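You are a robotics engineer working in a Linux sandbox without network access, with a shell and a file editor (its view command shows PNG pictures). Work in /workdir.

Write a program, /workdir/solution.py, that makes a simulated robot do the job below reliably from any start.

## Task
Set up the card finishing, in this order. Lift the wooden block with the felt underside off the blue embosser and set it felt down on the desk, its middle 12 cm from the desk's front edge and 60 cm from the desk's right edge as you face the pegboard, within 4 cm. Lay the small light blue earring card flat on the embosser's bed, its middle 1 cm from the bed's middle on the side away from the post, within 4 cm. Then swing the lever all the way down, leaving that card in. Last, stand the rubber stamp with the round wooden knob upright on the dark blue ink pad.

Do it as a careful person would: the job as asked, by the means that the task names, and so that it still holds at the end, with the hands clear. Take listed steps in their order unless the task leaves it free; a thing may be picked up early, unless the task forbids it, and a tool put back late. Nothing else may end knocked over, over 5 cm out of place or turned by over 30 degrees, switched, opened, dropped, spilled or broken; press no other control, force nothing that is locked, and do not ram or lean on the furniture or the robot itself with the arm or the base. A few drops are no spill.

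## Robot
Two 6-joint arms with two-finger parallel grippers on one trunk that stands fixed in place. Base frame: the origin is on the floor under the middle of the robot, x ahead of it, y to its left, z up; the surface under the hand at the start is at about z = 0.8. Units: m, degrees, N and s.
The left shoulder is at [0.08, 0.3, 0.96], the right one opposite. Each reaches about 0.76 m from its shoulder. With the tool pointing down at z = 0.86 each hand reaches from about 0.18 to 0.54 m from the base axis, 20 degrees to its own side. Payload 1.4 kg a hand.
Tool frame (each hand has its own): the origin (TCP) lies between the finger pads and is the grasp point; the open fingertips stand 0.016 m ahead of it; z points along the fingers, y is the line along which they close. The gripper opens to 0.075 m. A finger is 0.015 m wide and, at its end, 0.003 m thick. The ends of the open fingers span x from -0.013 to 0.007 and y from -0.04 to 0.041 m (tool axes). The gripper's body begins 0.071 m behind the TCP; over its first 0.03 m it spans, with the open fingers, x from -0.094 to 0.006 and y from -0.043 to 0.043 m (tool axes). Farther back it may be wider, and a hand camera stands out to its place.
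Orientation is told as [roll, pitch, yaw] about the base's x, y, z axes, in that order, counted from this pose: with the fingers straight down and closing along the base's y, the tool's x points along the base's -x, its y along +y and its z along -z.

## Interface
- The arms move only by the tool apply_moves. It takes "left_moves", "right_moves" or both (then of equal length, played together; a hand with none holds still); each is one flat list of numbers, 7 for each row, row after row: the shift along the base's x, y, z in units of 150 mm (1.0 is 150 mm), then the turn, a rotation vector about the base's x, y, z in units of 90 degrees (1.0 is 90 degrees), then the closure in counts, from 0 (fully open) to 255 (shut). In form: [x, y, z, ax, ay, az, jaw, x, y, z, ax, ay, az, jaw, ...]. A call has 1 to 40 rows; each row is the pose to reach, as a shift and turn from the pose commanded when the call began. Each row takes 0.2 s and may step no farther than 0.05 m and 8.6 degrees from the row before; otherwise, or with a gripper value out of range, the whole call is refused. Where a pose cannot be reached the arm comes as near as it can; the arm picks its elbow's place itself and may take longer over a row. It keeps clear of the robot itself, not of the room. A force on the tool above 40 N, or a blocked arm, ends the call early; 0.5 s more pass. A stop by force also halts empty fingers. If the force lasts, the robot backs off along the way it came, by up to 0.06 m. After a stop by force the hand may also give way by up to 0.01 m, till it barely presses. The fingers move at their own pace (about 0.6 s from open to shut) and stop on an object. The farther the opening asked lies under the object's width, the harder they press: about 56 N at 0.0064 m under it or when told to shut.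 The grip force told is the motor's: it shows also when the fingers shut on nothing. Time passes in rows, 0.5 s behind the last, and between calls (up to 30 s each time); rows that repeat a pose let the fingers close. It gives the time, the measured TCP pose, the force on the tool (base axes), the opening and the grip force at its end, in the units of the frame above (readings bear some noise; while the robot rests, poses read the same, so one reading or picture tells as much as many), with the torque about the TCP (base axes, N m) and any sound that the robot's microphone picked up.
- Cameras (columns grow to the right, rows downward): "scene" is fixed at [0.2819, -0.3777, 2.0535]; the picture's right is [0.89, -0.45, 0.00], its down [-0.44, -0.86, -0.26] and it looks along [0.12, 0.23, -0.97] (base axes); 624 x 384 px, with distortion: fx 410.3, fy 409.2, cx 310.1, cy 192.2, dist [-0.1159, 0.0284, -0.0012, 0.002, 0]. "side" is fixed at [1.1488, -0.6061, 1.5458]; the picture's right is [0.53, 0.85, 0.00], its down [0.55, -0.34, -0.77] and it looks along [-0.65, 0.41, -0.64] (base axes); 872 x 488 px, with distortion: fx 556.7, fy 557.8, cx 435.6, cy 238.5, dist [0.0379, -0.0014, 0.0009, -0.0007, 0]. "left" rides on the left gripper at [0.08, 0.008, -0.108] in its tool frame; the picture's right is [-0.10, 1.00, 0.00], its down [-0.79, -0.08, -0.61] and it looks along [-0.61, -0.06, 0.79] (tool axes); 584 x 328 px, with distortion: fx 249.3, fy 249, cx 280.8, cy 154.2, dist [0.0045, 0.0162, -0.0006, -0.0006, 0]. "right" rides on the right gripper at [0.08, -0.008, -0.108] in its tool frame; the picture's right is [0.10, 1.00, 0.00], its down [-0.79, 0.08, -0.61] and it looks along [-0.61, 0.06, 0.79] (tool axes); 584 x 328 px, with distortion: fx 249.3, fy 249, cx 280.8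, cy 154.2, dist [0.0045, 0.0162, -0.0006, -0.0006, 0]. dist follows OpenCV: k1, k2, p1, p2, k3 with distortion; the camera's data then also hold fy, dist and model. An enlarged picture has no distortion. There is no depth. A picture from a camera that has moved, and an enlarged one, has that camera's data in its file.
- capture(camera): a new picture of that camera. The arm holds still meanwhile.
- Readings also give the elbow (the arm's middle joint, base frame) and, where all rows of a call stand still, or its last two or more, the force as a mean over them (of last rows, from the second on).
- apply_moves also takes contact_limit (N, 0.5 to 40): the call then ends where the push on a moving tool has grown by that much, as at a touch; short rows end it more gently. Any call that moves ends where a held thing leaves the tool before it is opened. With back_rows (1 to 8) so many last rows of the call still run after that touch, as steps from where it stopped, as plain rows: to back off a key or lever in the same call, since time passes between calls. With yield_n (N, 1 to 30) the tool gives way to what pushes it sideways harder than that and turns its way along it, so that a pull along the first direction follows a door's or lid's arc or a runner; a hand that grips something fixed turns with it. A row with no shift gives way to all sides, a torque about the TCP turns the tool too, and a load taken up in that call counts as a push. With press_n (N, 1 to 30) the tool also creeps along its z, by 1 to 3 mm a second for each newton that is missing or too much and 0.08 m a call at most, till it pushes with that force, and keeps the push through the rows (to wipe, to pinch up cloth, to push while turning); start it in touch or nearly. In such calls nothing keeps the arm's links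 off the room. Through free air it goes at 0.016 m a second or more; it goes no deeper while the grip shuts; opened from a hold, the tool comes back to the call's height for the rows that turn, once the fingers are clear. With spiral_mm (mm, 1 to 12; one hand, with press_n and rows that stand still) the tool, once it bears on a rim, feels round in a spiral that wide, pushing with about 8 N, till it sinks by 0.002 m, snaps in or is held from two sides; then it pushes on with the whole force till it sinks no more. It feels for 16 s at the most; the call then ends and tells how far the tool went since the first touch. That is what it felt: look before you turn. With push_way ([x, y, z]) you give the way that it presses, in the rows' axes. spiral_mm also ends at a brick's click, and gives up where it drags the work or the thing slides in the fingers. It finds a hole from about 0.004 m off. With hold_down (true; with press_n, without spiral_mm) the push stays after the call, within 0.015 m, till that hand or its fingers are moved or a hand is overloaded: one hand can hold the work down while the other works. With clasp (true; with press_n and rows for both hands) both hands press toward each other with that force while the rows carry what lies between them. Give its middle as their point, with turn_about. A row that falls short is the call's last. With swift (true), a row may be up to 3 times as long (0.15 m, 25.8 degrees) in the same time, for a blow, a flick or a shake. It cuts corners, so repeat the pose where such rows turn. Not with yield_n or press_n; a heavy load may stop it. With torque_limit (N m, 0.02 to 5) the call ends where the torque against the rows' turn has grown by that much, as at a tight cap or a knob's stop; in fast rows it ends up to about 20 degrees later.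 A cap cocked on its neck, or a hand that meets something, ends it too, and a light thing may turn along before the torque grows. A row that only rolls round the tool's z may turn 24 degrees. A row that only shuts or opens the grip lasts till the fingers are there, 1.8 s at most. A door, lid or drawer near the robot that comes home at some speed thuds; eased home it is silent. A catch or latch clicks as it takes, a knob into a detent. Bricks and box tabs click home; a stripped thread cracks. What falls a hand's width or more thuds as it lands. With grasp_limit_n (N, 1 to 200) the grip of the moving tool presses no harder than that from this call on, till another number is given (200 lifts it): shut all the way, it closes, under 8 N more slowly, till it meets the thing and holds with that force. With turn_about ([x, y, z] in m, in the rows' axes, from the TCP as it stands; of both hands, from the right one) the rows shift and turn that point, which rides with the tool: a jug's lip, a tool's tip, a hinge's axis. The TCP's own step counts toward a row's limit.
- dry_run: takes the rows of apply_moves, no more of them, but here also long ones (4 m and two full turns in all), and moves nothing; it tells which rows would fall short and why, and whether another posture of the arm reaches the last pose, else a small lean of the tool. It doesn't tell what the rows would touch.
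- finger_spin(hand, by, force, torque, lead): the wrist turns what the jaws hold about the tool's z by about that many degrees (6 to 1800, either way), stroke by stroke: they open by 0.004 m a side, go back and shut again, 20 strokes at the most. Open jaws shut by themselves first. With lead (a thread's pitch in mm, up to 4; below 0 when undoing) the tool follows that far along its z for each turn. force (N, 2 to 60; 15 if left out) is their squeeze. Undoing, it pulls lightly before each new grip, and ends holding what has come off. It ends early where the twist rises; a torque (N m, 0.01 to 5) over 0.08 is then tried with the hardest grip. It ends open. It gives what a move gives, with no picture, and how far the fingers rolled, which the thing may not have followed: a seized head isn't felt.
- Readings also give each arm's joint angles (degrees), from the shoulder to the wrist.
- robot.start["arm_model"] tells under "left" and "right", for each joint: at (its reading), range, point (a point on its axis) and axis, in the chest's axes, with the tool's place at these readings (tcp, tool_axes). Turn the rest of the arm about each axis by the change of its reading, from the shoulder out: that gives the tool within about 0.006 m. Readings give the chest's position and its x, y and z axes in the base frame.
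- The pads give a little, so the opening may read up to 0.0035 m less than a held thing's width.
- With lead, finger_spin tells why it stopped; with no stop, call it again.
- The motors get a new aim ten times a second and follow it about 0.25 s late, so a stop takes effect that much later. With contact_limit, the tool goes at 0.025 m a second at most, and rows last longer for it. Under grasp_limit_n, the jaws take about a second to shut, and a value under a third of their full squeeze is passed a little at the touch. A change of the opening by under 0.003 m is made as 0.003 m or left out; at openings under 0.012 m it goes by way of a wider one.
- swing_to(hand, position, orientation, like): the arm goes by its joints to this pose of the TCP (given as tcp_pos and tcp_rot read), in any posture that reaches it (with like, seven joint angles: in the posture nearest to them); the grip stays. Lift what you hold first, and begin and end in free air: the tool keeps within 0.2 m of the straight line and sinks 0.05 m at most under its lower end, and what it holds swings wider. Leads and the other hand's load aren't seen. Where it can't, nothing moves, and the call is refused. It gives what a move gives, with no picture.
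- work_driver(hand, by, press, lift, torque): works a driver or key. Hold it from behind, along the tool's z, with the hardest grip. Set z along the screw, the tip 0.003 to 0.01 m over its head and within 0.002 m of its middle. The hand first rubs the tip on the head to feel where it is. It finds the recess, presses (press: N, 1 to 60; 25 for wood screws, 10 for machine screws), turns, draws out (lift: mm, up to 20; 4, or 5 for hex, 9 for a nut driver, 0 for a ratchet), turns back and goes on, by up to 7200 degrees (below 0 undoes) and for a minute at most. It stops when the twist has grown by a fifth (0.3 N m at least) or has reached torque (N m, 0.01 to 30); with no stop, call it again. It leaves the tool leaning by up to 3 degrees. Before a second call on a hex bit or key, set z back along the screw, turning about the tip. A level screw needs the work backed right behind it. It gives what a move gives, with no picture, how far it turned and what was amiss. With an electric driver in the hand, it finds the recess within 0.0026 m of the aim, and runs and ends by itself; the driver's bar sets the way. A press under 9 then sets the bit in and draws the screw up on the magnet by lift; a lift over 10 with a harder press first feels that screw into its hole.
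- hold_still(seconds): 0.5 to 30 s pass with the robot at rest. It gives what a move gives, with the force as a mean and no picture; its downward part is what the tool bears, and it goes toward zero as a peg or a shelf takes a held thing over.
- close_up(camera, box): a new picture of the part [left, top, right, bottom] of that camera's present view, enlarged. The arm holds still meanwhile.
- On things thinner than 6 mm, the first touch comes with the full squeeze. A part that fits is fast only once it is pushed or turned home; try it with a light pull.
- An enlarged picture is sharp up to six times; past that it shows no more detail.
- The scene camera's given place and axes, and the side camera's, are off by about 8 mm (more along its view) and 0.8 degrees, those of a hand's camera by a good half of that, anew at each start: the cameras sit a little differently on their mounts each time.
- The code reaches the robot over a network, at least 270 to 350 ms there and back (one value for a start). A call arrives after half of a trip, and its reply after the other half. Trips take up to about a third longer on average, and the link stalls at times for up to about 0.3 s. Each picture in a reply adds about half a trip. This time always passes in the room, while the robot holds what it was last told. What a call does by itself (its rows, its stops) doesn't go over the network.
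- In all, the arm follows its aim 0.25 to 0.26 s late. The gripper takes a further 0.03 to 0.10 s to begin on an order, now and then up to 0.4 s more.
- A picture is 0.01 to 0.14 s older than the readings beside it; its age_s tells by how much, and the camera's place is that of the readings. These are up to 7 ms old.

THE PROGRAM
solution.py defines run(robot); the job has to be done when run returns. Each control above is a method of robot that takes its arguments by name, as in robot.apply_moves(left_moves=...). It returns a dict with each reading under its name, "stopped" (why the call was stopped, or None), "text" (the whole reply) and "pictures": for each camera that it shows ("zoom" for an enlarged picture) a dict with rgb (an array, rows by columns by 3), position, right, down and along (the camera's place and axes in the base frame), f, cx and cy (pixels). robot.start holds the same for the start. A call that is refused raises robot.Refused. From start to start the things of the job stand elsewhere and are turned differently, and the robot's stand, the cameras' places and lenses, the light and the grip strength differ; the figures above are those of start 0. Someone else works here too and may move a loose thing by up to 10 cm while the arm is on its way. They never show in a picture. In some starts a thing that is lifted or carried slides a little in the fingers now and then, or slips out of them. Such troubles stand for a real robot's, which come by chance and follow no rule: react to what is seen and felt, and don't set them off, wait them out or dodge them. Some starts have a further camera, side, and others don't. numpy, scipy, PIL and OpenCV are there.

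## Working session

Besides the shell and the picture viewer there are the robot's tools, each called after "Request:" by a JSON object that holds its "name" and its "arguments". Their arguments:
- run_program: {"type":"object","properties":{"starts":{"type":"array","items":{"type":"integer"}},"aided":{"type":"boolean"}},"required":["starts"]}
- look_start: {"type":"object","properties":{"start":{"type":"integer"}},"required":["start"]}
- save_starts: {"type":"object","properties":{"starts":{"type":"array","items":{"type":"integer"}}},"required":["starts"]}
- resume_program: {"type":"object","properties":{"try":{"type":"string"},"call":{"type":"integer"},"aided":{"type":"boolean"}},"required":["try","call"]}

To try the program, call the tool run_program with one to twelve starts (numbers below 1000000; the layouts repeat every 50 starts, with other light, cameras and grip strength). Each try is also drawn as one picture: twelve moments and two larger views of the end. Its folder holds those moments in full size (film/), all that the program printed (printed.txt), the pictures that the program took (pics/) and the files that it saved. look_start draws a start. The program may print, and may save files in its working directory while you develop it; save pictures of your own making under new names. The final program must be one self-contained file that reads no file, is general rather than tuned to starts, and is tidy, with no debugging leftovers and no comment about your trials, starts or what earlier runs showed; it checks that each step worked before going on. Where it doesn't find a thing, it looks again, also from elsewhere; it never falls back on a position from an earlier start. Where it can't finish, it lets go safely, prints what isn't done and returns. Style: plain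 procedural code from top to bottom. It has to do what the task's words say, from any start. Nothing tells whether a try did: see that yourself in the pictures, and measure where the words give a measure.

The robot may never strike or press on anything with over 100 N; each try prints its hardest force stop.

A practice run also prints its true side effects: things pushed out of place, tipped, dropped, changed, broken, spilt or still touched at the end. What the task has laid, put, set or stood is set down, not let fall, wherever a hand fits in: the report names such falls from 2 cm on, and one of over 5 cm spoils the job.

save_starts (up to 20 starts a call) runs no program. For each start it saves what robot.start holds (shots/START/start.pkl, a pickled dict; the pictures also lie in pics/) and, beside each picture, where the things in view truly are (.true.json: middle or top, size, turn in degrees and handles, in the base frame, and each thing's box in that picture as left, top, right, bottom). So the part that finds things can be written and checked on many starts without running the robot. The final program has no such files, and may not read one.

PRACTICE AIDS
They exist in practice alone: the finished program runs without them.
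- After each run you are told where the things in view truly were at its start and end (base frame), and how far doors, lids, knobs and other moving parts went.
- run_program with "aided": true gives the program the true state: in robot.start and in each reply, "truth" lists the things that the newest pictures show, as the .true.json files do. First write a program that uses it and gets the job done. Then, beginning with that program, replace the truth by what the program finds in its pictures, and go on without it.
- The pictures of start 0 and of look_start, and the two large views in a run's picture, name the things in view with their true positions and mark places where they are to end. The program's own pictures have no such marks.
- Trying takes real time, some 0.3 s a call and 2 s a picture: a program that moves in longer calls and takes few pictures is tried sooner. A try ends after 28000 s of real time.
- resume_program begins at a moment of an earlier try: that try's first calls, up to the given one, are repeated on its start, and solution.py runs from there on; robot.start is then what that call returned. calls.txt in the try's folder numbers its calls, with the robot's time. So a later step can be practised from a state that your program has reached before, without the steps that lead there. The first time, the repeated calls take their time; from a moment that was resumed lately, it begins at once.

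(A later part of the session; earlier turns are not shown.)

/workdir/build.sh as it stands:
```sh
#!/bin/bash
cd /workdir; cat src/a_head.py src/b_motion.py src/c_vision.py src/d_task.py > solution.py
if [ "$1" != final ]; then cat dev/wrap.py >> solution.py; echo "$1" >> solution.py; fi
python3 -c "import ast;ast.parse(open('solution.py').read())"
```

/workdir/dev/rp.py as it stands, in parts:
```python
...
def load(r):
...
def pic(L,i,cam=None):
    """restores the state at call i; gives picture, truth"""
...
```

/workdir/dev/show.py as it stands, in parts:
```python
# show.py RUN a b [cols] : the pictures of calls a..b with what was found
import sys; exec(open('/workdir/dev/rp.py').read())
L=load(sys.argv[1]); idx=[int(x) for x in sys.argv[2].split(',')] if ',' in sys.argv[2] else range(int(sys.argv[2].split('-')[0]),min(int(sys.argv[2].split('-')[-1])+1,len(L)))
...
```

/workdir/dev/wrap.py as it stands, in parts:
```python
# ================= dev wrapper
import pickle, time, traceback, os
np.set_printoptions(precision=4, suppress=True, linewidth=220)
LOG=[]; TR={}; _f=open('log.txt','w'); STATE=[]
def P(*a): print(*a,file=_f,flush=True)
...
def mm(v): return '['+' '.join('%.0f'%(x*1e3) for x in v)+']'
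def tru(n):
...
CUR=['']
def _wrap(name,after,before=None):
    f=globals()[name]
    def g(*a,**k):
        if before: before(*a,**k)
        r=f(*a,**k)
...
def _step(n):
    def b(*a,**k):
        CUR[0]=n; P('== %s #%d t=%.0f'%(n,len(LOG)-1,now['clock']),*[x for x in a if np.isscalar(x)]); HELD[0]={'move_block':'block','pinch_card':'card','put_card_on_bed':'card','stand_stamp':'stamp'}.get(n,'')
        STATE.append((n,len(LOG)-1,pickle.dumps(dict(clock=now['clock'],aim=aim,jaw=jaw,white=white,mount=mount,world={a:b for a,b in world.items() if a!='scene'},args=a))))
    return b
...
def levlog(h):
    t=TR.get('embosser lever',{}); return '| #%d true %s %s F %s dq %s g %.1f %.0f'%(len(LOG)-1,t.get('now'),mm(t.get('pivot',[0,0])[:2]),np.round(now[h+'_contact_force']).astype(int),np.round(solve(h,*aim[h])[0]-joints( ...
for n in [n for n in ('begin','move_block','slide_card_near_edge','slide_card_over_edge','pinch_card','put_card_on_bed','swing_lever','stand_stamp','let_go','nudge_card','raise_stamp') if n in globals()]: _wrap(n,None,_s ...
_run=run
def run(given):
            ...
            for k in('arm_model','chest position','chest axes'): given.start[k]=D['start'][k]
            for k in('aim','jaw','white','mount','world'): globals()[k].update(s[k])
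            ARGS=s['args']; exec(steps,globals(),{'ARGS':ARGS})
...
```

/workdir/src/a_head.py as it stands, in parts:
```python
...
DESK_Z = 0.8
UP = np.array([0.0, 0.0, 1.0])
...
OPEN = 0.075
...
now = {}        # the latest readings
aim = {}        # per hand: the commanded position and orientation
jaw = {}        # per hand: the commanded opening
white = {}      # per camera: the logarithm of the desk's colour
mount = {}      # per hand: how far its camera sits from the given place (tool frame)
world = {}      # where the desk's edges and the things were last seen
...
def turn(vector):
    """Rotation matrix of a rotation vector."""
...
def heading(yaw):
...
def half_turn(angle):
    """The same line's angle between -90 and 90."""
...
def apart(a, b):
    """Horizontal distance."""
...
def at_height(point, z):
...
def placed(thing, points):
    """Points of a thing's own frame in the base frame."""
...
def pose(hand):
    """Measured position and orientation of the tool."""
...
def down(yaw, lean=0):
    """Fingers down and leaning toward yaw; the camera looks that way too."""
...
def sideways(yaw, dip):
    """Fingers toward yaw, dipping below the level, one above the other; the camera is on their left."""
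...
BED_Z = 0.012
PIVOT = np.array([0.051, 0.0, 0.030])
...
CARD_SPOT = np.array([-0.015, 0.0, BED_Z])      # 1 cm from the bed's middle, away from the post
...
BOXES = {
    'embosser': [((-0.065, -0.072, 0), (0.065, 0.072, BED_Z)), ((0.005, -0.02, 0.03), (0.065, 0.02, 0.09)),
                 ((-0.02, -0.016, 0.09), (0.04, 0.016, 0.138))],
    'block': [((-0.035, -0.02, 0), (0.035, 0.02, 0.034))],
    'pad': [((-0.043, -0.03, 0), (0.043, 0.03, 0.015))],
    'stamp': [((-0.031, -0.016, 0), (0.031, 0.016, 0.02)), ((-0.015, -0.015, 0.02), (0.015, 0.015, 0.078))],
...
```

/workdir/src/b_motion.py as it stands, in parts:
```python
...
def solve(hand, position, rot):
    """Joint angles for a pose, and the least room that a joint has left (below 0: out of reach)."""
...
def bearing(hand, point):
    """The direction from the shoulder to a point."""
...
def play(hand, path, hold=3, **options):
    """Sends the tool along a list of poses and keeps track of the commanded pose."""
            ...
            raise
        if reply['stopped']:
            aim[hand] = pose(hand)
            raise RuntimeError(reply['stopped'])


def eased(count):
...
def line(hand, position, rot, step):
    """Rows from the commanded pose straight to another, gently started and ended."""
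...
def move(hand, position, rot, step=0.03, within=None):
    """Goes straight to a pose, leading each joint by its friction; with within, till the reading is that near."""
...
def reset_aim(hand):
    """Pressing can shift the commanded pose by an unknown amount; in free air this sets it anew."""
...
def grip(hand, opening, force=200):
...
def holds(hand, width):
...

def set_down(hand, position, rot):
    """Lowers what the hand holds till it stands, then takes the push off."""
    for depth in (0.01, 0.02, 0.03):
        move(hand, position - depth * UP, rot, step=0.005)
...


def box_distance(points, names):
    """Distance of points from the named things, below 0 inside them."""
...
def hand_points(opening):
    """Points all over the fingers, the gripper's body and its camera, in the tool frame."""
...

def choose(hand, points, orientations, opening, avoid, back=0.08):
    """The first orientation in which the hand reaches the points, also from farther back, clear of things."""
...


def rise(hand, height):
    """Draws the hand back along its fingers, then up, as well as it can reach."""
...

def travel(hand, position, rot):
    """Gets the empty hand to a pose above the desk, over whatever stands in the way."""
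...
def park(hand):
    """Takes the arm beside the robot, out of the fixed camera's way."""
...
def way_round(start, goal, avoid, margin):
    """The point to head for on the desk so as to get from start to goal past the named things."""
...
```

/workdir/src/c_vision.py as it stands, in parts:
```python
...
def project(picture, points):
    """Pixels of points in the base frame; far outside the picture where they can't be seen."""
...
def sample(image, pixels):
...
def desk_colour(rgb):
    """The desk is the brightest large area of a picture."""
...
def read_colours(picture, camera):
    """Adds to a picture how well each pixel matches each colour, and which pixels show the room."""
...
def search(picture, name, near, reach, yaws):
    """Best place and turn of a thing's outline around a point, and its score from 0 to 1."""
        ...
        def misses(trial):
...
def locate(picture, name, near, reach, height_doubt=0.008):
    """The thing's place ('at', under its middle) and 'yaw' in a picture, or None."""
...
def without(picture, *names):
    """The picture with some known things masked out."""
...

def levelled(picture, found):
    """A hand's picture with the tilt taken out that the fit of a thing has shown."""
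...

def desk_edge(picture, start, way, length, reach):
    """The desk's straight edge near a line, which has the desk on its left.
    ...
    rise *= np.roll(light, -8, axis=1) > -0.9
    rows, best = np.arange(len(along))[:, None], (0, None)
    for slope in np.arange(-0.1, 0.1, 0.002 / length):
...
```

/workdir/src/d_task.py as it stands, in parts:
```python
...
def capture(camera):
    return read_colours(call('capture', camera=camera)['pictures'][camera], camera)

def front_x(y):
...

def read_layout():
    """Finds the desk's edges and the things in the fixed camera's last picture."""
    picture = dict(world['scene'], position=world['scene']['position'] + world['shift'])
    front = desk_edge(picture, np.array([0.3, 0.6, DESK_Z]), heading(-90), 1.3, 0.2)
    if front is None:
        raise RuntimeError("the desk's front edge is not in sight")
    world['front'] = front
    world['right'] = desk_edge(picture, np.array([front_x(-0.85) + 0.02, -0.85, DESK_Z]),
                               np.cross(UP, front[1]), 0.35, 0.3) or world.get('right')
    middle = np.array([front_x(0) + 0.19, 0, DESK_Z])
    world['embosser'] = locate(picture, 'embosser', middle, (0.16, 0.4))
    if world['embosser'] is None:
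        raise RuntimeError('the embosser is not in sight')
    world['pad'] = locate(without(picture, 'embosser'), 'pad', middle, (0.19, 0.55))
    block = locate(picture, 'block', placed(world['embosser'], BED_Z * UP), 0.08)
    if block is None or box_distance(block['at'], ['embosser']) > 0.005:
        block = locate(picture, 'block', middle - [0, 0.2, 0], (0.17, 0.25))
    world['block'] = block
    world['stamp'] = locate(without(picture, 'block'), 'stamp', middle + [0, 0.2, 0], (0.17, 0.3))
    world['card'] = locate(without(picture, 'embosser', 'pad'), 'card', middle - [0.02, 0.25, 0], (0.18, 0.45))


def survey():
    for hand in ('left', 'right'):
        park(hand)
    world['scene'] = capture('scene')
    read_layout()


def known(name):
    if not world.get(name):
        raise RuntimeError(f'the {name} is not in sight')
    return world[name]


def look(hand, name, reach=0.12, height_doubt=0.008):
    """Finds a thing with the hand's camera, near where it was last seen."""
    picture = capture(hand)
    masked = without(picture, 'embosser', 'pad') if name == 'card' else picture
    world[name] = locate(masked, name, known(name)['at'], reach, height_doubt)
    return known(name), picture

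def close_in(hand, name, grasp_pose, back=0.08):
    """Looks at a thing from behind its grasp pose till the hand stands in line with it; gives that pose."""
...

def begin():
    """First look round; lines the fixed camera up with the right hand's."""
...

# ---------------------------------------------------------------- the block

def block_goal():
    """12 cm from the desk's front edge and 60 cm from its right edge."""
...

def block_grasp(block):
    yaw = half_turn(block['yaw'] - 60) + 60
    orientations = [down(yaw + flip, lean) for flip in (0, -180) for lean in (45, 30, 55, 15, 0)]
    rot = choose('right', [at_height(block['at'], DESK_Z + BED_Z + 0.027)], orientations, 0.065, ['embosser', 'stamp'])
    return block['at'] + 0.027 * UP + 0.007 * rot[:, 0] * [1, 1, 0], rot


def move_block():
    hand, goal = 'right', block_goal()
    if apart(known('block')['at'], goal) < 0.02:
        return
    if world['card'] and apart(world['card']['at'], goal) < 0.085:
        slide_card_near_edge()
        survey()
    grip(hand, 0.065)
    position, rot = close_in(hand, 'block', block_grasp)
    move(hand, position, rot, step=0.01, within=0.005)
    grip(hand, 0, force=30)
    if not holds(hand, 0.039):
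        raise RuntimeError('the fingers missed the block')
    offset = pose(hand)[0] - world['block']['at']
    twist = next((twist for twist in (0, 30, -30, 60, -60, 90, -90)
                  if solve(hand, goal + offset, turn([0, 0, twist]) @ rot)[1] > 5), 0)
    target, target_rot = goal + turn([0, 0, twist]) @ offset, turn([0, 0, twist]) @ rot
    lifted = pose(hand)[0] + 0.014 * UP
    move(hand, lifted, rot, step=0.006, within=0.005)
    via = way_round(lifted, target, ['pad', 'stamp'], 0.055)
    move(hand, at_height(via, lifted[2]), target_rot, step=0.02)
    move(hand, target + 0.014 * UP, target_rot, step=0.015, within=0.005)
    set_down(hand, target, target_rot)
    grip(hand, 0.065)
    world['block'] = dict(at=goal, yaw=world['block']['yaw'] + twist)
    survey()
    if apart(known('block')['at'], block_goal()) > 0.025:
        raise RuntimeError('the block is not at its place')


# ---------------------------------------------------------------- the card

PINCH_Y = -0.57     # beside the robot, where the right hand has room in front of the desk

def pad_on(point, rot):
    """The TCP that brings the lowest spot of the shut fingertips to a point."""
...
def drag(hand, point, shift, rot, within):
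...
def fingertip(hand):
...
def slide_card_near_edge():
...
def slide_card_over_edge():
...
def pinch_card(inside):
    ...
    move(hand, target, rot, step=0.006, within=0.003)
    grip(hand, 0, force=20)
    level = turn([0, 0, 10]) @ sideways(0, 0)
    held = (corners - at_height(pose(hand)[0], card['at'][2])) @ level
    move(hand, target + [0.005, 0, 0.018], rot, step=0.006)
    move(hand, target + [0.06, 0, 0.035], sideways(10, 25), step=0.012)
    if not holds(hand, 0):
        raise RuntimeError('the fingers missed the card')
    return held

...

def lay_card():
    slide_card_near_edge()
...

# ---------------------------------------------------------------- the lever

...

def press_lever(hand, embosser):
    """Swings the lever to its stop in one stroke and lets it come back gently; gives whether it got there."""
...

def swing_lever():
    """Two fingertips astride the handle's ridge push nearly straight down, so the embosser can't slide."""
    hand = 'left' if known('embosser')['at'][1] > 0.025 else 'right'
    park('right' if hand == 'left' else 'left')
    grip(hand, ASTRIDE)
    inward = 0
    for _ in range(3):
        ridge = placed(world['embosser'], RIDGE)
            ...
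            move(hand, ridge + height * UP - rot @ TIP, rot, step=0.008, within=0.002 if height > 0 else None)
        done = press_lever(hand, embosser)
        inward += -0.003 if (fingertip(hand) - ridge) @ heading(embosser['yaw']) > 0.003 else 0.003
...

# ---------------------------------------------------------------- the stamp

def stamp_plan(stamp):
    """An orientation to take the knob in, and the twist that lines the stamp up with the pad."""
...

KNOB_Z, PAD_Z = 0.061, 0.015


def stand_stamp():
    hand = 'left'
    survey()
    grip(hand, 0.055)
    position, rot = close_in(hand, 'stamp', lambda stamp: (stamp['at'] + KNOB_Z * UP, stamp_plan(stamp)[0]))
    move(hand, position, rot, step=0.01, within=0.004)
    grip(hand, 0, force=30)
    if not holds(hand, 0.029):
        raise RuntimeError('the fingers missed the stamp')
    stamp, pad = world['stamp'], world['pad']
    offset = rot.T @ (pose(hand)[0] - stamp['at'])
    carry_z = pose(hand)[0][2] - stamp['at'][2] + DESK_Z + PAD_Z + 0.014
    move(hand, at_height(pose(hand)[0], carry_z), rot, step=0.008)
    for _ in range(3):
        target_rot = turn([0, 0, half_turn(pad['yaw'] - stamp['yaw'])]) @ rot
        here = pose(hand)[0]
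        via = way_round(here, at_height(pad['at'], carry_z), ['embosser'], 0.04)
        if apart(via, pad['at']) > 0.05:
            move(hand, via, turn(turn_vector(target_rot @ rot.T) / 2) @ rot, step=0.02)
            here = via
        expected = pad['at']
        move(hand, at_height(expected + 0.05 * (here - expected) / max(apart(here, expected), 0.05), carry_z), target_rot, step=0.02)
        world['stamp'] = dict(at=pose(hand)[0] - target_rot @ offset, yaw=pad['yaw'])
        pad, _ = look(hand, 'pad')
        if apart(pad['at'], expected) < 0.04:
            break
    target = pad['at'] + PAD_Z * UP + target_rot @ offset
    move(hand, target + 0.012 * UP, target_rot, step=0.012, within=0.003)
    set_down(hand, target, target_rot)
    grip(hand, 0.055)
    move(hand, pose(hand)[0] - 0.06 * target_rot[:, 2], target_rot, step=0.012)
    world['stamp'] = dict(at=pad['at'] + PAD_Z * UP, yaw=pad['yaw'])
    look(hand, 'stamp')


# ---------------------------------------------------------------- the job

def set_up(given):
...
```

View /workdir/dev/m1.png

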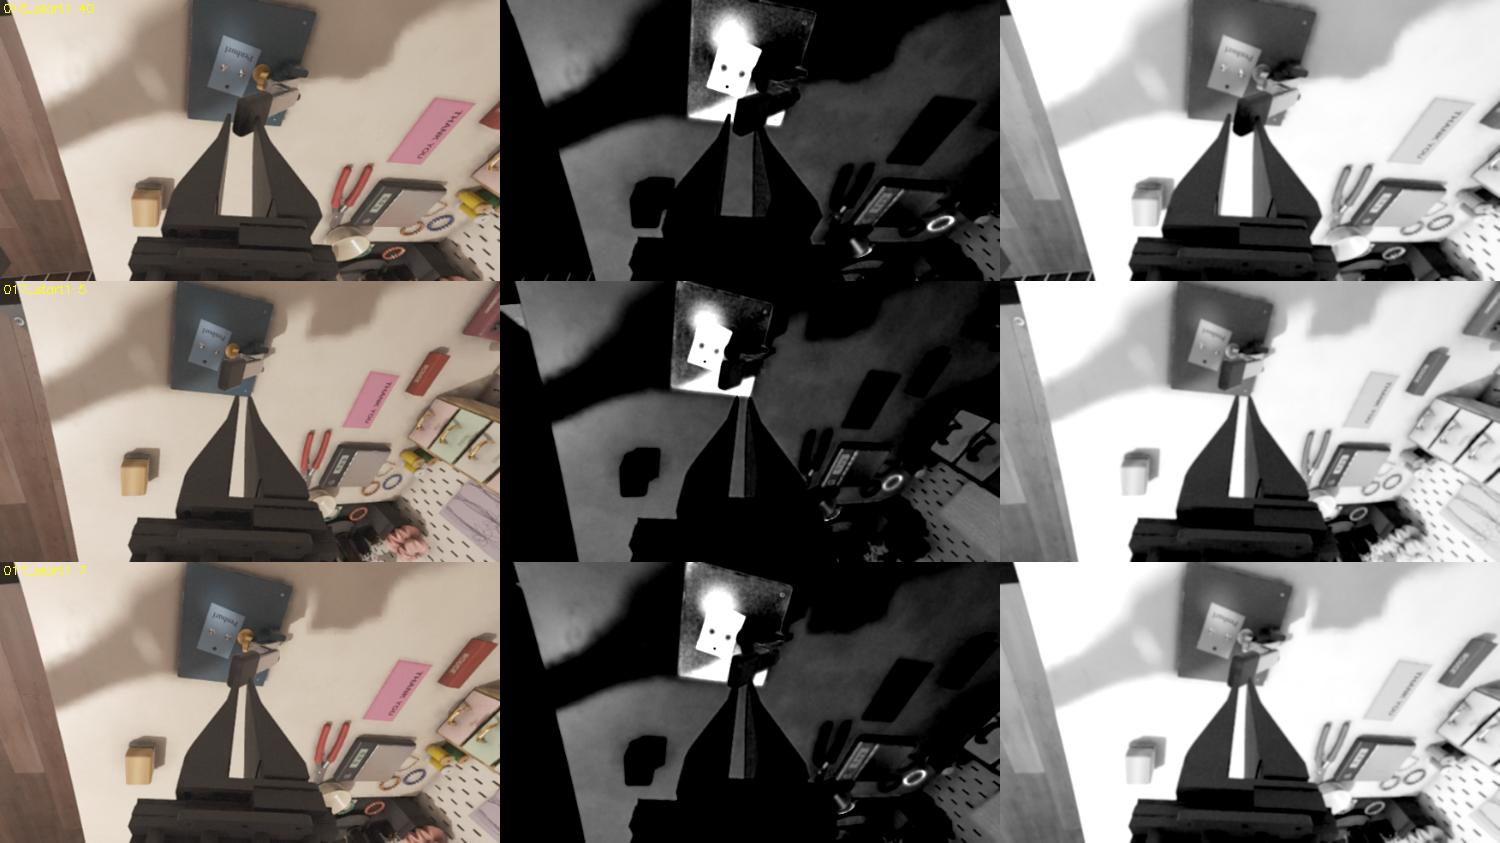

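```bash
cd /workdir && python3 - <<'E'
import re
# ---------- vision
s=open('src/c_vision.py').read()
s=s.replace('''def levelled(picture, found):''','''def unhidden(picture, name):
    """The picture without what may hide a thing or be taken for it."""
    if name == 'pad':
        wood = cv2.dilate((picture['wood'] > 0.5).astype(np.uint8), np.ones((3, 3), np.uint8))
        picture = dict(picture, free=picture['free'] * (1 - wood))
    return without(picture, *{'card': ['embosser', 'pad'], 'pad': ['embosser'], 'stamp': ['block']}.get(name, []))


def levelled(picture, found):''')
s=s.replace('''def desk_edge(''','''def card_on_plate(picture, embosser):
    """The card as a sharp light rectangle on the embosser's glossy plate, or None."""
    picture, steps = levelled(picture, embosser), np.arange(-0.125, 0.125, 0.001)
    best = (0.5, None)
    for yaw in range(0, 180, 5):
        grid = placed(embosser, BED_Z * UP) + steps[:, None, None] * heading(yaw) + steps[:, None] * heading(yaw + 90)
        pixels = project(picture, grid)
        light, score = sample(picture['light'], pixels), 0
        for axis, half, side in ((0, 30, (45, 1)), (1, 22, (1, 60))):
            rise = cv2.blur(np.tanh((np.roll(light, -2, axis) - np.roll(light, 2, axis)) / 0.2), side)
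            score = score + (np.roll(rise, half, axis) - np.roll(rise, -half, axis)) / 4
        score *= cv2.blur(sample(picture['light blue'], pixels), (45, 60)) > 0.3
        if score.max() > best[0]:
            best = (score.max(), dict(at=grid.reshape(-1, 3)[score.argmax()], yaw=yaw, score=score.max()))
    return best[1]


def desk_edge(''')
open('src/c_vision.py','w').write(s)

# ---------- motion
s=open('src/b_motion.py').read()
s=s.replace('''def set_down(hand, position, rot):
    """Lowers what the hand holds till it stands, then takes the push off."""
    for depth in (0.01, 0.02, 0.03):''','''def set_down(hand, position, rot):
    """Lowers what the hand holds till it stands, then takes the push off."""
    for depth in (0.01, 0.02, 0.03, 0.04):''')
open('src/b_motion.py','w').write(s)

# ---------- task
s=open('src/d_task.py').read()
def cut(a,b,new):
    global s
    i=s.index(a); j=s.index(b,i) if b else len(s); s=s[:i]+new+s[j:]
cut('def read_layout():','def close_in(','''def read_layout():
    """Finds the desk's edges and the things in the fixed camera's last picture."""
    picture = dict(world['scene'], position=world['scene']['position'] + world['shift'])
    world['front'] = desk_edge(picture, np.array([0.3, 0.6, DESK_Z]), heading(-90), 1.3, 0.2) or world.get('front')
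    inward = np.cross(UP, known('front')[1])
    world['right'] = desk_edge(picture, np.array([front_x(-0.85) + 0.02, -0.85, DESK_Z]), inward, 0.35, 0.3) or world.get('right')
    middle = np.array([front_x(0) + 0.19, 0, DESK_Z])
    world['embosser'] = locate(picture, 'embosser', middle, (0.16, 0.4))
    world['block'] = world['embosser'] and locate(picture, 'block', placed(world['embosser'], BED_Z * UP), 0.08)
    if not world['block'] or box_distance(world['block']['at'], ['embosser']) > 0.005:
        world['block'] = locate(picture, 'block', middle - [0, 0.25, 0], (0.17, 0.22))
    world['pad'] = locate(unhidden(picture, 'pad'), 'pad', middle, (0.19, 0.55))
    world['stamp'] = locate(unhidden(picture, 'stamp'), 'stamp', middle + [0, 0.2, 0], (0.17, 0.3))
    world['card'] = locate(unhidden(picture, 'card'), 'card', middle - [0.02, 0.25, 0], (0.18, 0.45))


def survey(*needed):
    """Looks over the desk with the fixed camera, and with the hands' for needed things that it misses."""
    for hand in ('left', 'right'):
        park(hand)
    world['scene'] = capture('scene')
    read_layout()
    for name in needed:
        for hand, y in (('right', -0.12), ('left', 0.2), ('right', -0.45)):
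            if not world[name]:
                travel(hand, np.array([front_x(y), y, DESK_Z + 0.22]), down(0, 3))
                world[name] = locate(unhidden(capture(hand), name), name, np.array([front_x(y) + 0.16, y, DESK_Z]), (0.16, 0.22))
                park(hand)
        known(name)


def known(name):
    if not world.get(name):
        raise RuntimeError(f'no sight of the {name}' + (' edge' if name in ('front', 'right') else ''))
    return world[name]


def look(hand, name, reach=0.12, height_doubt=0.008):
    """Finds a thing with the hand's camera, near where it was last seen."""
    picture = capture(hand)
    world[name] = locate(unhidden(picture, name), name, known(name)['at'], reach, height_doubt)
    return known(name), picture


def look_at_embosser():
    post = known('embosser')['at'] + [-0.07, -0.08, 0.1]
    rot = choose('right', [post], [down(50, lean) for lean in (15, 25, 35)], OPEN, BOXES, 0.05)
    travel('right', post - 0.05 * rot[:, 2], rot)
    return look('right', 'embosser')


''')
cut('def begin():','# ---------------------------------------------------------------- the block','''def look_round():
    """Lines the fixed camera up with the right hand's, and makes sure of the desk's right edge."""
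    survey('embosser')
    seen = world['embosser']['at']
    shift = (look_at_embosser()[0]['at'] - seen) * [1, 1, 0]
    if np.linalg.norm(shift) > 0.06:
        raise RuntimeError('the embosser has been moved')
    world['shift'] = world['shift'] + shift
    read_layout()
    for y in (-0.6, -0.68):
        if not world['right']:
            travel('right', np.array([front_x(y) + 0.03, y, DESK_Z + 0.2]), down(-50, 10))
            world['right'] = desk_edge(capture('right'), np.array([front_x(y) + 0.02, -0.88, DESK_Z]),
                                       np.cross(UP, world['front'][1]), 0.3, 0.2)
    known('right')


def take(hand, name, position, rot, width):
    """Grasps a thing and notes where it can be put back."""
    move(hand, position, rot, step=0.01, within=0.004)
    grip(hand, 0, force=30)
    if not holds(hand, width):
        raise RuntimeError(f'the fingers missed the {name}')
    origin[hand] = pose(hand)


def release(hand, opening):
    origin.pop(hand, None)
    grip(hand, opening)


''')
cut('def block_grasp(block):','# ---------------------------------------------------------------- the card','''def block_grasp(block):
    yaw = half_turn(block['yaw'] - 60) + 60
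    level = DESK_Z + BED_Z * (box_distance(at_height(block['at'], DESK_Z + 0.005), ['embosser']) < 0.005)
    for flip, lean in itertools.product((0, -180), (45, 50, 55, 30, 15, 0)):
        rot = down(yaw + flip, lean)
        offset = 0.027 * UP + 0.007 * rot[:, 0] * [1, 1, 0]
        if fits('right', [at_height(block['at'], level) + offset], rot, 0.065, ['embosser', 'stamp']):
            return block['at'] + offset, rot
    raise RuntimeError('no way to get the hand to the block')


def move_block():
    hand = 'right'
    survey('embosser', 'block')
    goal = block_goal()
    if apart(world['block']['at'], goal) < 0.02:
        return
    if world['card'] and apart(world['card']['at'], goal) < 0.085:
        slide_card_near_edge()
        survey('embosser', 'block')
    grip(hand, 0.065)
    position, rot = close_in(hand, 'block', block_grasp)
    take(hand, 'block', position, rot, 0.039)
    offset = pose(hand)[0] - world['block']['at']
    twist = next((twist for twist in (0, 30, -30, 60, -60, 90, -90)
                  if solve(hand, goal + offset, turn([0, 0, twist]) @ rot)[1] > 5), 0)
    target, target_rot = goal + turn([0, 0, twist]) @ offset, turn([0, 0, twist]) @ rot
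    lifted = pose(hand)[0] + 0.014 * UP
    move(hand, lifted, rot, step=0.006, within=0.005)
    via = way_round(lifted, target, ['pad', 'stamp'], 0.055)
    move(hand, at_height(via, lifted[2]), target_rot, step=0.02)
    move(hand, target + 0.014 * UP, target_rot, step=0.015, within=0.005)
    set_down(hand, target, target_rot)
    release(hand, 0.065)
    world['block'] = dict(at=goal, yaw=world['block']['yaw'] + twist)
    survey('block')
    if apart(world['block']['at'], block_goal()) > 0.025:
        raise RuntimeError('the block is not at its place')


''')
s=s.replace('''    grip(hand, 0, force=20)
    level =''','''    grip(hand, 0, force=20)
    origin[hand] = target + [0.075, 0, 0.012], sideways(10, 40)
    level =''')
s=s.replace('''    if not holds(hand, 0):
        raise RuntimeError('the fingers missed the card')
''','').replace('''    if not holds(hand, 0):
        raise RuntimeError('the card slipped out of the fingers')
    grip(hand, 0.022)''','''    release(hand, 0.022)''')
cut('def lay_card():','# ---------------------------------------------------------------- the lever','''def card_on_bed():
    """Whether the card is on the bed; if it lies well off its spot there, it is first slid to it."""
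    hand = 'right'
    for _ in range(4):
        embosser, picture = look_at_embosser()
        card = card_on_plate(picture, embosser)
        if card is None:
            return False
        world['card'], shift = card, (placed(embosser, CARD_SPOT) - card['at']) * [1, 1, 0]
        if np.linalg.norm(shift) < 0.024:
            return True
        shift *= 1 - 0.008 / np.linalg.norm(shift)
        point = card['at'] - [0.006, 0.006, 0]
        rot = choose(hand, [at_height(p, DESK_Z + BED_Z + 0.016) for p in (point, point + shift)],
                     [down(yaw, lean) for lean in range(15, 65, 8) for yaw in (60, 90, 30, 0)], 0, BOXES)
        grip(hand, 0)
        travel(hand, pad_on(point, rot) - 0.06 * rot[:, 2], rot)
        drag(hand, point, shift, rot, 0.005)
    raise RuntimeError('the card does not come to its spot on the bed')


def lay_card():
    survey('embosser', 'block')
    if (world.get('card lifted') or not world['card']) and card_on_bed():
        return
    if not world['card']:
        survey('card')
    slide_card_near_edge()
    inside = slide_card_over_edge()
    world['card lifted'] = True
    put_card_on_bed(pinch_card(inside))
    if not card_on_bed():
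        raise RuntimeError('the card is not on the bed')


''')
cut('def press_lever(','def swing_lever():','''def press_lever(hand, embosser, strength):
    """Swings the lever to its stop in one stroke and lets it come back gently; gives whether it got there."""
    pivot, axis = placed(embosser, PIVOT), heading(embosser['yaw'] - 90)
    arm = fingertip(hand) - pivot

    def stroke(*stations):
        """Goes through stations of force and angle; gives the angle reached, and how far the fingertips have slid."""
        path = []
        for force, angle in np.vstack([np.linspace(*station) for station in stations]):
            tip = pivot + turn(angle * axis) @ arm
            way = turn(np.interp(angle, (0, 30), (-4, 3)) * axis) @ -UP
            path.append(pushing(hand, tip, over_handle(hand, tip, embosser['yaw'], angle), force * way))
        play(hand, line(hand, *path[0], 0.012) + path[1:], hold=1)
        offset = fingertip(hand) + SAG * force * UP - pivot
        offset -= (offset - arm) @ axis * axis
        return (np.degrees(np.arctan2(np.cross(arm, offset) @ axis, arm @ offset)),
                np.linalg.norm(offset) - np.linalg.norm(arm))

    angle, slid = stroke([(2, 0), (8, 0), 7])
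    if abs(slid) > 0.005:
        return False
    arm = turn(min(angle, 4) * axis) @ arm
    first, slid = stroke([(9, 0), (15, 0), 5], [(16, 0), (28, 45), 26], [(29, 45), (strength, 45), 3], [(29, 45), (27, 45), 2])
    if abs(slid) > 0.016 or now[hand + '_contact_force'][2] < 10:
        return False
    second, slid = stroke([(28, 45), (strength + 3, 45), 6], [(strength + 3, 45), (27, 45), 5])
    stroke([(26, 45), (21, 45), 5], [(21, 44), (12, 0), 24], [(10, 0), (-3, 0), 6])
    return 42 < second < 52 or 38 < second < min(first + 1.5, 52)


''')
s=s.replace('''    hand = 'left' if known('embosser')['at'][1] > 0.025 else 'right'
    park('right' if hand == 'left' else 'left')
    grip(hand, ASTRIDE)
    inward = 0
    for _ in range(3):''','''    survey('embosser')
    hand = 'left' if world['embosser']['at'][1] > 0.025 else 'right'
    grip(hand, ASTRIDE)
    inward = 0
    for strength in (31, 33, 35):''')
cut('        done = press_lever(hand, embosser)','# ---------------------------------------------------------------- the stamp','''        done = press_lever(hand, embosser, strength)
        reset_aim(hand)
        inward += -0.003 if (fingertip(hand) - ridge) @ heading(embosser['yaw']) > 0.003 else 0.003
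        rise(hand, ridge[2] + 0.04)
        if done:
            return
    raise RuntimeError('the lever does not go all the way down')


''')
cut('def stamp_plan(stamp):',None,'''KNOB_Z, PAD_Z = 0.061, 0.015


def stamp_grasp(stamp):
    """A pose to take the knob in, from which the hand can also line the stamp up with the pad."""
    knob, over_pad = stamp['at'] + KNOB_Z * UP, at_height(known('pad')['at'], DESK_Z + PAD_Z + KNOB_Z)
    twist = half_turn(world['pad']['yaw'] - stamp['yaw'])
    middle = (bearing('left', knob) + bearing('left', over_pad) - twist) / 2
    for lean, change in itertools.product(range(10, 55, 8), (0, 20, -20, 40, -40)):
        rot = down(middle + change, lean)
        if (fits('left', [knob], rot, 0.055, ['embosser'])
                and fits('left', [over_pad], turn([0, 0, twist]) @ rot, 0.055, ['embosser'])):
            return knob, rot
    raise RuntimeError('no way to carry the stamp to the pad')


def see_stamp_and_pad(hand, stamp):
    """Finds both in one picture, the stamp near where it should be; either may come out as None."""
    picture = capture(hand)
    world['stamp'] = stamp
    return (locate(unhidden(picture, 'stamp'), 'stamp', stamp['at'], 0.03),
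            locate(unhidden(picture, 'pad'), 'pad', world['pad']['at'], 0.12))


def stamp_on_pad(hand):
    stamp, pad = see_stamp_and_pad(hand, world['stamp'])
    return stamp and pad and all(np.abs((stamp['at'] - pad['at']) @ turn([0, 0, pad['yaw']]))[:2] < (0.018, 0.014))


def carry_stamp(hand):
    """Brings the held stamp over the pad, upright and in line with it; gives the pose that stands it there."""
    (here, rot), stamp, pad = pose(hand), world['stamp'], world['pad']
    foot, yaw = rot.T @ (stamp['at'] - here), stamp['yaw']
    height = here[2] + 0.013 + PAD_Z * (apart(stamp['at'], pad['at']) > 0.03)
    move(hand, at_height(here, height), rot, step=0.008)
    for _ in range(5):
        twist = half_turn(pad['yaw'] - yaw)
        via = way_round(pose(hand)[0], at_height(pad['at'], height), ['embosser'], 0.04)
        if apart(via, pad['at']) > 0.05:
            move(hand, via, turn([0, 0, twist / 2]) @ rot, step=0.02)
        rot, yaw = turn([0, 0, twist]) @ rot, yaw + twist
        move(hand, at_height(pad['at'] - rot @ foot, height), rot, step=0.02, within=0.004)
        here = pose(hand)[0]
        stamp, pad = see_stamp_and_pad(hand, dict(at=here + rot @ foot, yaw=yaw))
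        world['pad'] = pad
        known('pad')
        lean = np.zeros(3)
        if stamp:
            lean[:2] = pad['tilt'] - stamp['tilt']
            rot = turn(lean * (np.linalg.norm(lean) > 6)) @ rot
            foot, yaw = rot.T @ (stamp['at'] - here), stamp['yaw']
        if apart(here + rot @ foot, pad['at']) < 0.012 and np.linalg.norm(lean) < 10:
            return pad['at'] + PAD_Z * UP - rot @ foot, rot
    raise RuntimeError('the stamp does not line up with the pad')


def stand_stamp():
    hand = 'left'
    survey('embosser', 'pad', 'stamp')
    grip(hand, 0.055)
    position, rot = close_in(hand, 'stamp', stamp_grasp)
    if apart(world['stamp']['at'], world['pad']['at']) < 0.04 and stamp_on_pad(hand):
        return
    take(hand, 'stamp', position, rot, 0.029)
    target, rot = carry_stamp(hand)
    move(hand, at_height(target, pose(hand)[0][2]), rot, step=0.008, within=0.003)
    set_down(hand, target, rot)
    release(hand, 0.055)
    move(hand, pose(hand)[0] - 0.05 * rot[:, 2], rot, step=0.012)
    world['stamp'] = dict(at=world['pad']['at'] + PAD_Z * UP, yaw=world['pad']['yaw'])
    if not stamp_on_pad(hand):
        raise RuntimeError('the stamp does not stand on the pad')


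# ---------------------------------------------------------------- the job

def let_go():
    """After trouble: puts back what a hand still holds, and takes the hands up."""
    for hand in ('left', 'right'):
        try:
            reset_aim(hand)
            if hand in origin:
                position, rot = origin[hand]
                move(hand, at_height(position, max(position[2], pose(hand)[0][2])), rot, step=0.02)
                set_down(hand, position, rot)
        except (RuntimeError, robot.Refused) as trouble:
            print(f'While letting go: {trouble}')
        try:
            if now[hand + '_finger_gap'] > 0.012 or hand in origin:
                release(hand, min(now[hand + '_finger_gap'] + 0.025, OPEN))
            rise(hand, DESK_Z + 0.13)
        except (RuntimeError, robot.Refused) as trouble:
            print(f'While letting go: {trouble}')


def succeeds(step, attempts):
    for _ in range(attempts):
        try:
            step()
            return True
        except (RuntimeError, robot.Refused) as trouble:
            print(f'{step.__name__}: {trouble}')
            let_go()
    return False


def set_up(given):
    global robot
    robot = given
    for state in (now, aim, jaw, origin, white, mount, world):
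        state.clear()
    now.update(robot.start)
    world['shift'] = np.zeros(3)
    for hand in ('left', 'right'):
        aim[hand], jaw[hand] = pose(hand), OPEN
    for camera, picture in robot.start['pictures'].items():
        white[camera] = desk_colour(picture['rgb'])
        read_colours(picture, camera)


def run(given):
    set_up(given)
    steps = [(look_round, 'find the things'), (move_block, 'set the block on the desk'),
             (lay_card, 'lay the card on the bed'), (swing_lever, 'swing the lever down'),
             (stand_stamp, 'stand the stamp on the ink pad')]
    while steps and succeeds(steps[0][0], 5):
        steps.pop(0)
    succeeds(survey, 2)
    print('Not done: ' + ', '.join(words for _, words in steps) if steps else 'All done.')
''')
open('src/d_task.py','w').write(s)

s=open('src/b_motion.py').read()
a=s.index('def choose('); b=s.index('def rise(')
s=s[:a]+'''def fits(hand, points, rot, opening, avoid, back=0.08):
    """Whether the hand reaches the points in this orientation, also from farther back, clear of the named things."""
    stations = [point - distance * rot[:, 2] for point in points for distance in (0, back)]
    return (all(box_distance(station + hand_points(opening) @ rot.T, avoid).min() > 0.006 for station in stations)
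            and all(solve(hand, station, rot)[1] > 5 for station in stations))


def choose(hand, points, orientations, opening, avoid, back=0.08):
    for rot in orientations:
        if fits(hand, points, rot, opening, avoid, back):
            return rot
    raise RuntimeError('no way to get the hand there')


'''+s[b:]
s=s.replace('''        if reply['stopped']:
            aim[hand] = pose(hand)
''','''        if reply['stopped']:
            aim[hand] = pose(hand)
            if 'left the tool' in reply['stopped']:
                origin.pop(hand, None)
''')
open('src/b_motion.py','w').write(s)
s=open('src/a_head.py').read()
s=s.replace('''white = {} ''','''origin = {}     # per hand that holds something: the pose at which that can be put back
white = {} ''')
open('src/a_head.py','w').write(s)

s=open('dev/wrap.py').read()
s=s.replace("'begin','move_block',","'look_round','lay_card','card_on_bed','move_block',")
s=s.replace("def g(*a,**k):\n        if before","@functools.wraps(f)\n    def g(*a,**k):\n        if before").replace("import pickle, time,","import functools, pickle, time,")
s=s.replace("for n in [n for n","""_wrap('play',lambda r,h,*a,**k: CUR[0]=='swing_lever' and (now[h+'_contact_force'][2]>7.5 or len(a[0])>30) and P('   push',mm(fingertip(h)),levlog(h)))
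_wrap('press_lever',lambda r,*a:P('   REACHED',r))
_wrap('card_on_plate',lambda r,p,e:P(' #%d card on plate'%(len(LOG)-1),r and (mm(r['at']-placed(e,CARD_SPOT)),r['yaw'],round(float(r['score']),2)),tru('card'),tru('embosser')))
_print=print
def print(*a,**k):
    _print(*a,**k)
    if 'file' not in k: P('!! #%d'%(len(LOG)-1),*a)
for n in [n for n""")
s=s.replace("jaw=jaw,white","jaw=jaw,origin=origin,white").replace("globals()[k].update(s[k])","globals()[k].update(s.get(k,{}))").replace("for k in('aim','jaw','white'","for k in('aim','jaw','origin','white'")
open('dev/wrap.py','w').write(s)
E
./build.sh; python3 - <<'E'
exec(open('/workdir/dev/rp.py').read())
for r in ('016_start1','017_start1','029_start8','029_start10','029_start35','028_start0'):
    L=load(r); out=[]
    for i in range(1,len(L)):
        f=[x for x in L[i][1].get('found',[]) if x[0]=='embosser' and x[1]]
        if f and list(L[i][2]['pictures'])[0]!='scene':
            p,T=pic(L,i); t=time.time(); src=open('/workdir/src/c_vision.py').read(); 
            exec(src[src.index('def card_on_plate'):src.index('def desk_edge')].replace('(0.5, None)','(0, None)'))
            c=card_on_plate(p,f[0][1]); out.append((i,c and (mm(c['at']-placed(f[0][1],CARD_SPOT)),round(float(c['score']),2))))
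    print(r,out,round(time.time()-t,2))
E
```

```text
016_start1 [(4, ('[84 -38 0]', 0.4)), (16, ('[1 -2 0]', 0.89)), (18, ('[1 -2 0]', 0.92)), (20, ('[1 -1 0]', 0.91))] 0.12
017_start1 [(5, ('[1 -1 0]', 0.89)), (7, ('[1 -1 0]', 0.91)), (9, ('[1 -1 0]', 0.91))] 0.13
029_start8 [(10, ('[-65 -49 0]', 0.46)), (34, ('[-41 -87 0]', 0.56)), (36, ('[-35 -82 0]', 0.54)), (38, ('[-48 -83 0]', 0.67))] 0.13
029_start10 [(10, ('[-109 98 0]', 0.39)), (36, ('[-33 -81 0]', 0.55)), (41, ('[-39 -76 0]', 0.48)), (43, ('[111 -41 0]', 0.51))] 0.13
029_start35 [(10, ('[60 -131 0]', 0.44)), (34, ('[-17 84 0]', 0.48)), (36, ('[75 -89 0]', 0.39)), (38, ('[67 -89 0]', 0.39))] 0.13
028_start0 [(5, ('[40 -75 0]', 0.37)), (10, ('[-3 -77 0]', 0.38)), (13, ('[-10 -77 0]', 0.38)), (24, ('[28 -83 0]', 0.41)), (29, ('[14 -78 0]', 0.41)), (34, ('[-4 -77 0]', 0.38))] 0.14
```

```bash
cd /workdir && python3 - <<'E'
s=open('src/c_vision.py').read()
s=s.replace('''        score *= cv2.blur(sample(picture['light blue'], pixels), (45, 60)) > 0.3
''','''        score *= cv2.blur(sample(picture['light blue'], pixels), (45, 60)) > 0.3
        score *= np.abs((grid - embosser['at']) @ turn([0, 0, embosser['yaw']])).max(axis=2) < 0.06
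''').replace("best = (0.5, None)","best = (0.55, None)").replace("steps = levelled(picture, embosser), np.arange(-0.125, 0.125","steps = levelled(picture, embosser), np.arange(-0.12, 0.12")
open('src/c_vision.py','w').write(s)
E
./build.sh; cat > dev/sum.py <<'E'
# one block per run: troubles, and the end state against the truth
import sys,glob,re,pickle,numpy as np
for d in sorted(glob.glob('/workdir/runs/%s*'%sys.argv[1])):
    t=open(d+'/log.txt').read(); print('##',d.split('/')[-1],*[re.sub(r'; the commanded.*','',l)[:120]+' |' for l in t.split('\n') if l.startswith('!!') or 'Error' in l or 'REACHED False' in l])
    if len(sys.argv)>2:
        for l in t.split('\n'):
            if re.search(sys.argv[2],l): print('    ',re.sub(' +',' ',l)[:150])
E
echo ok
```

```text
ok
```

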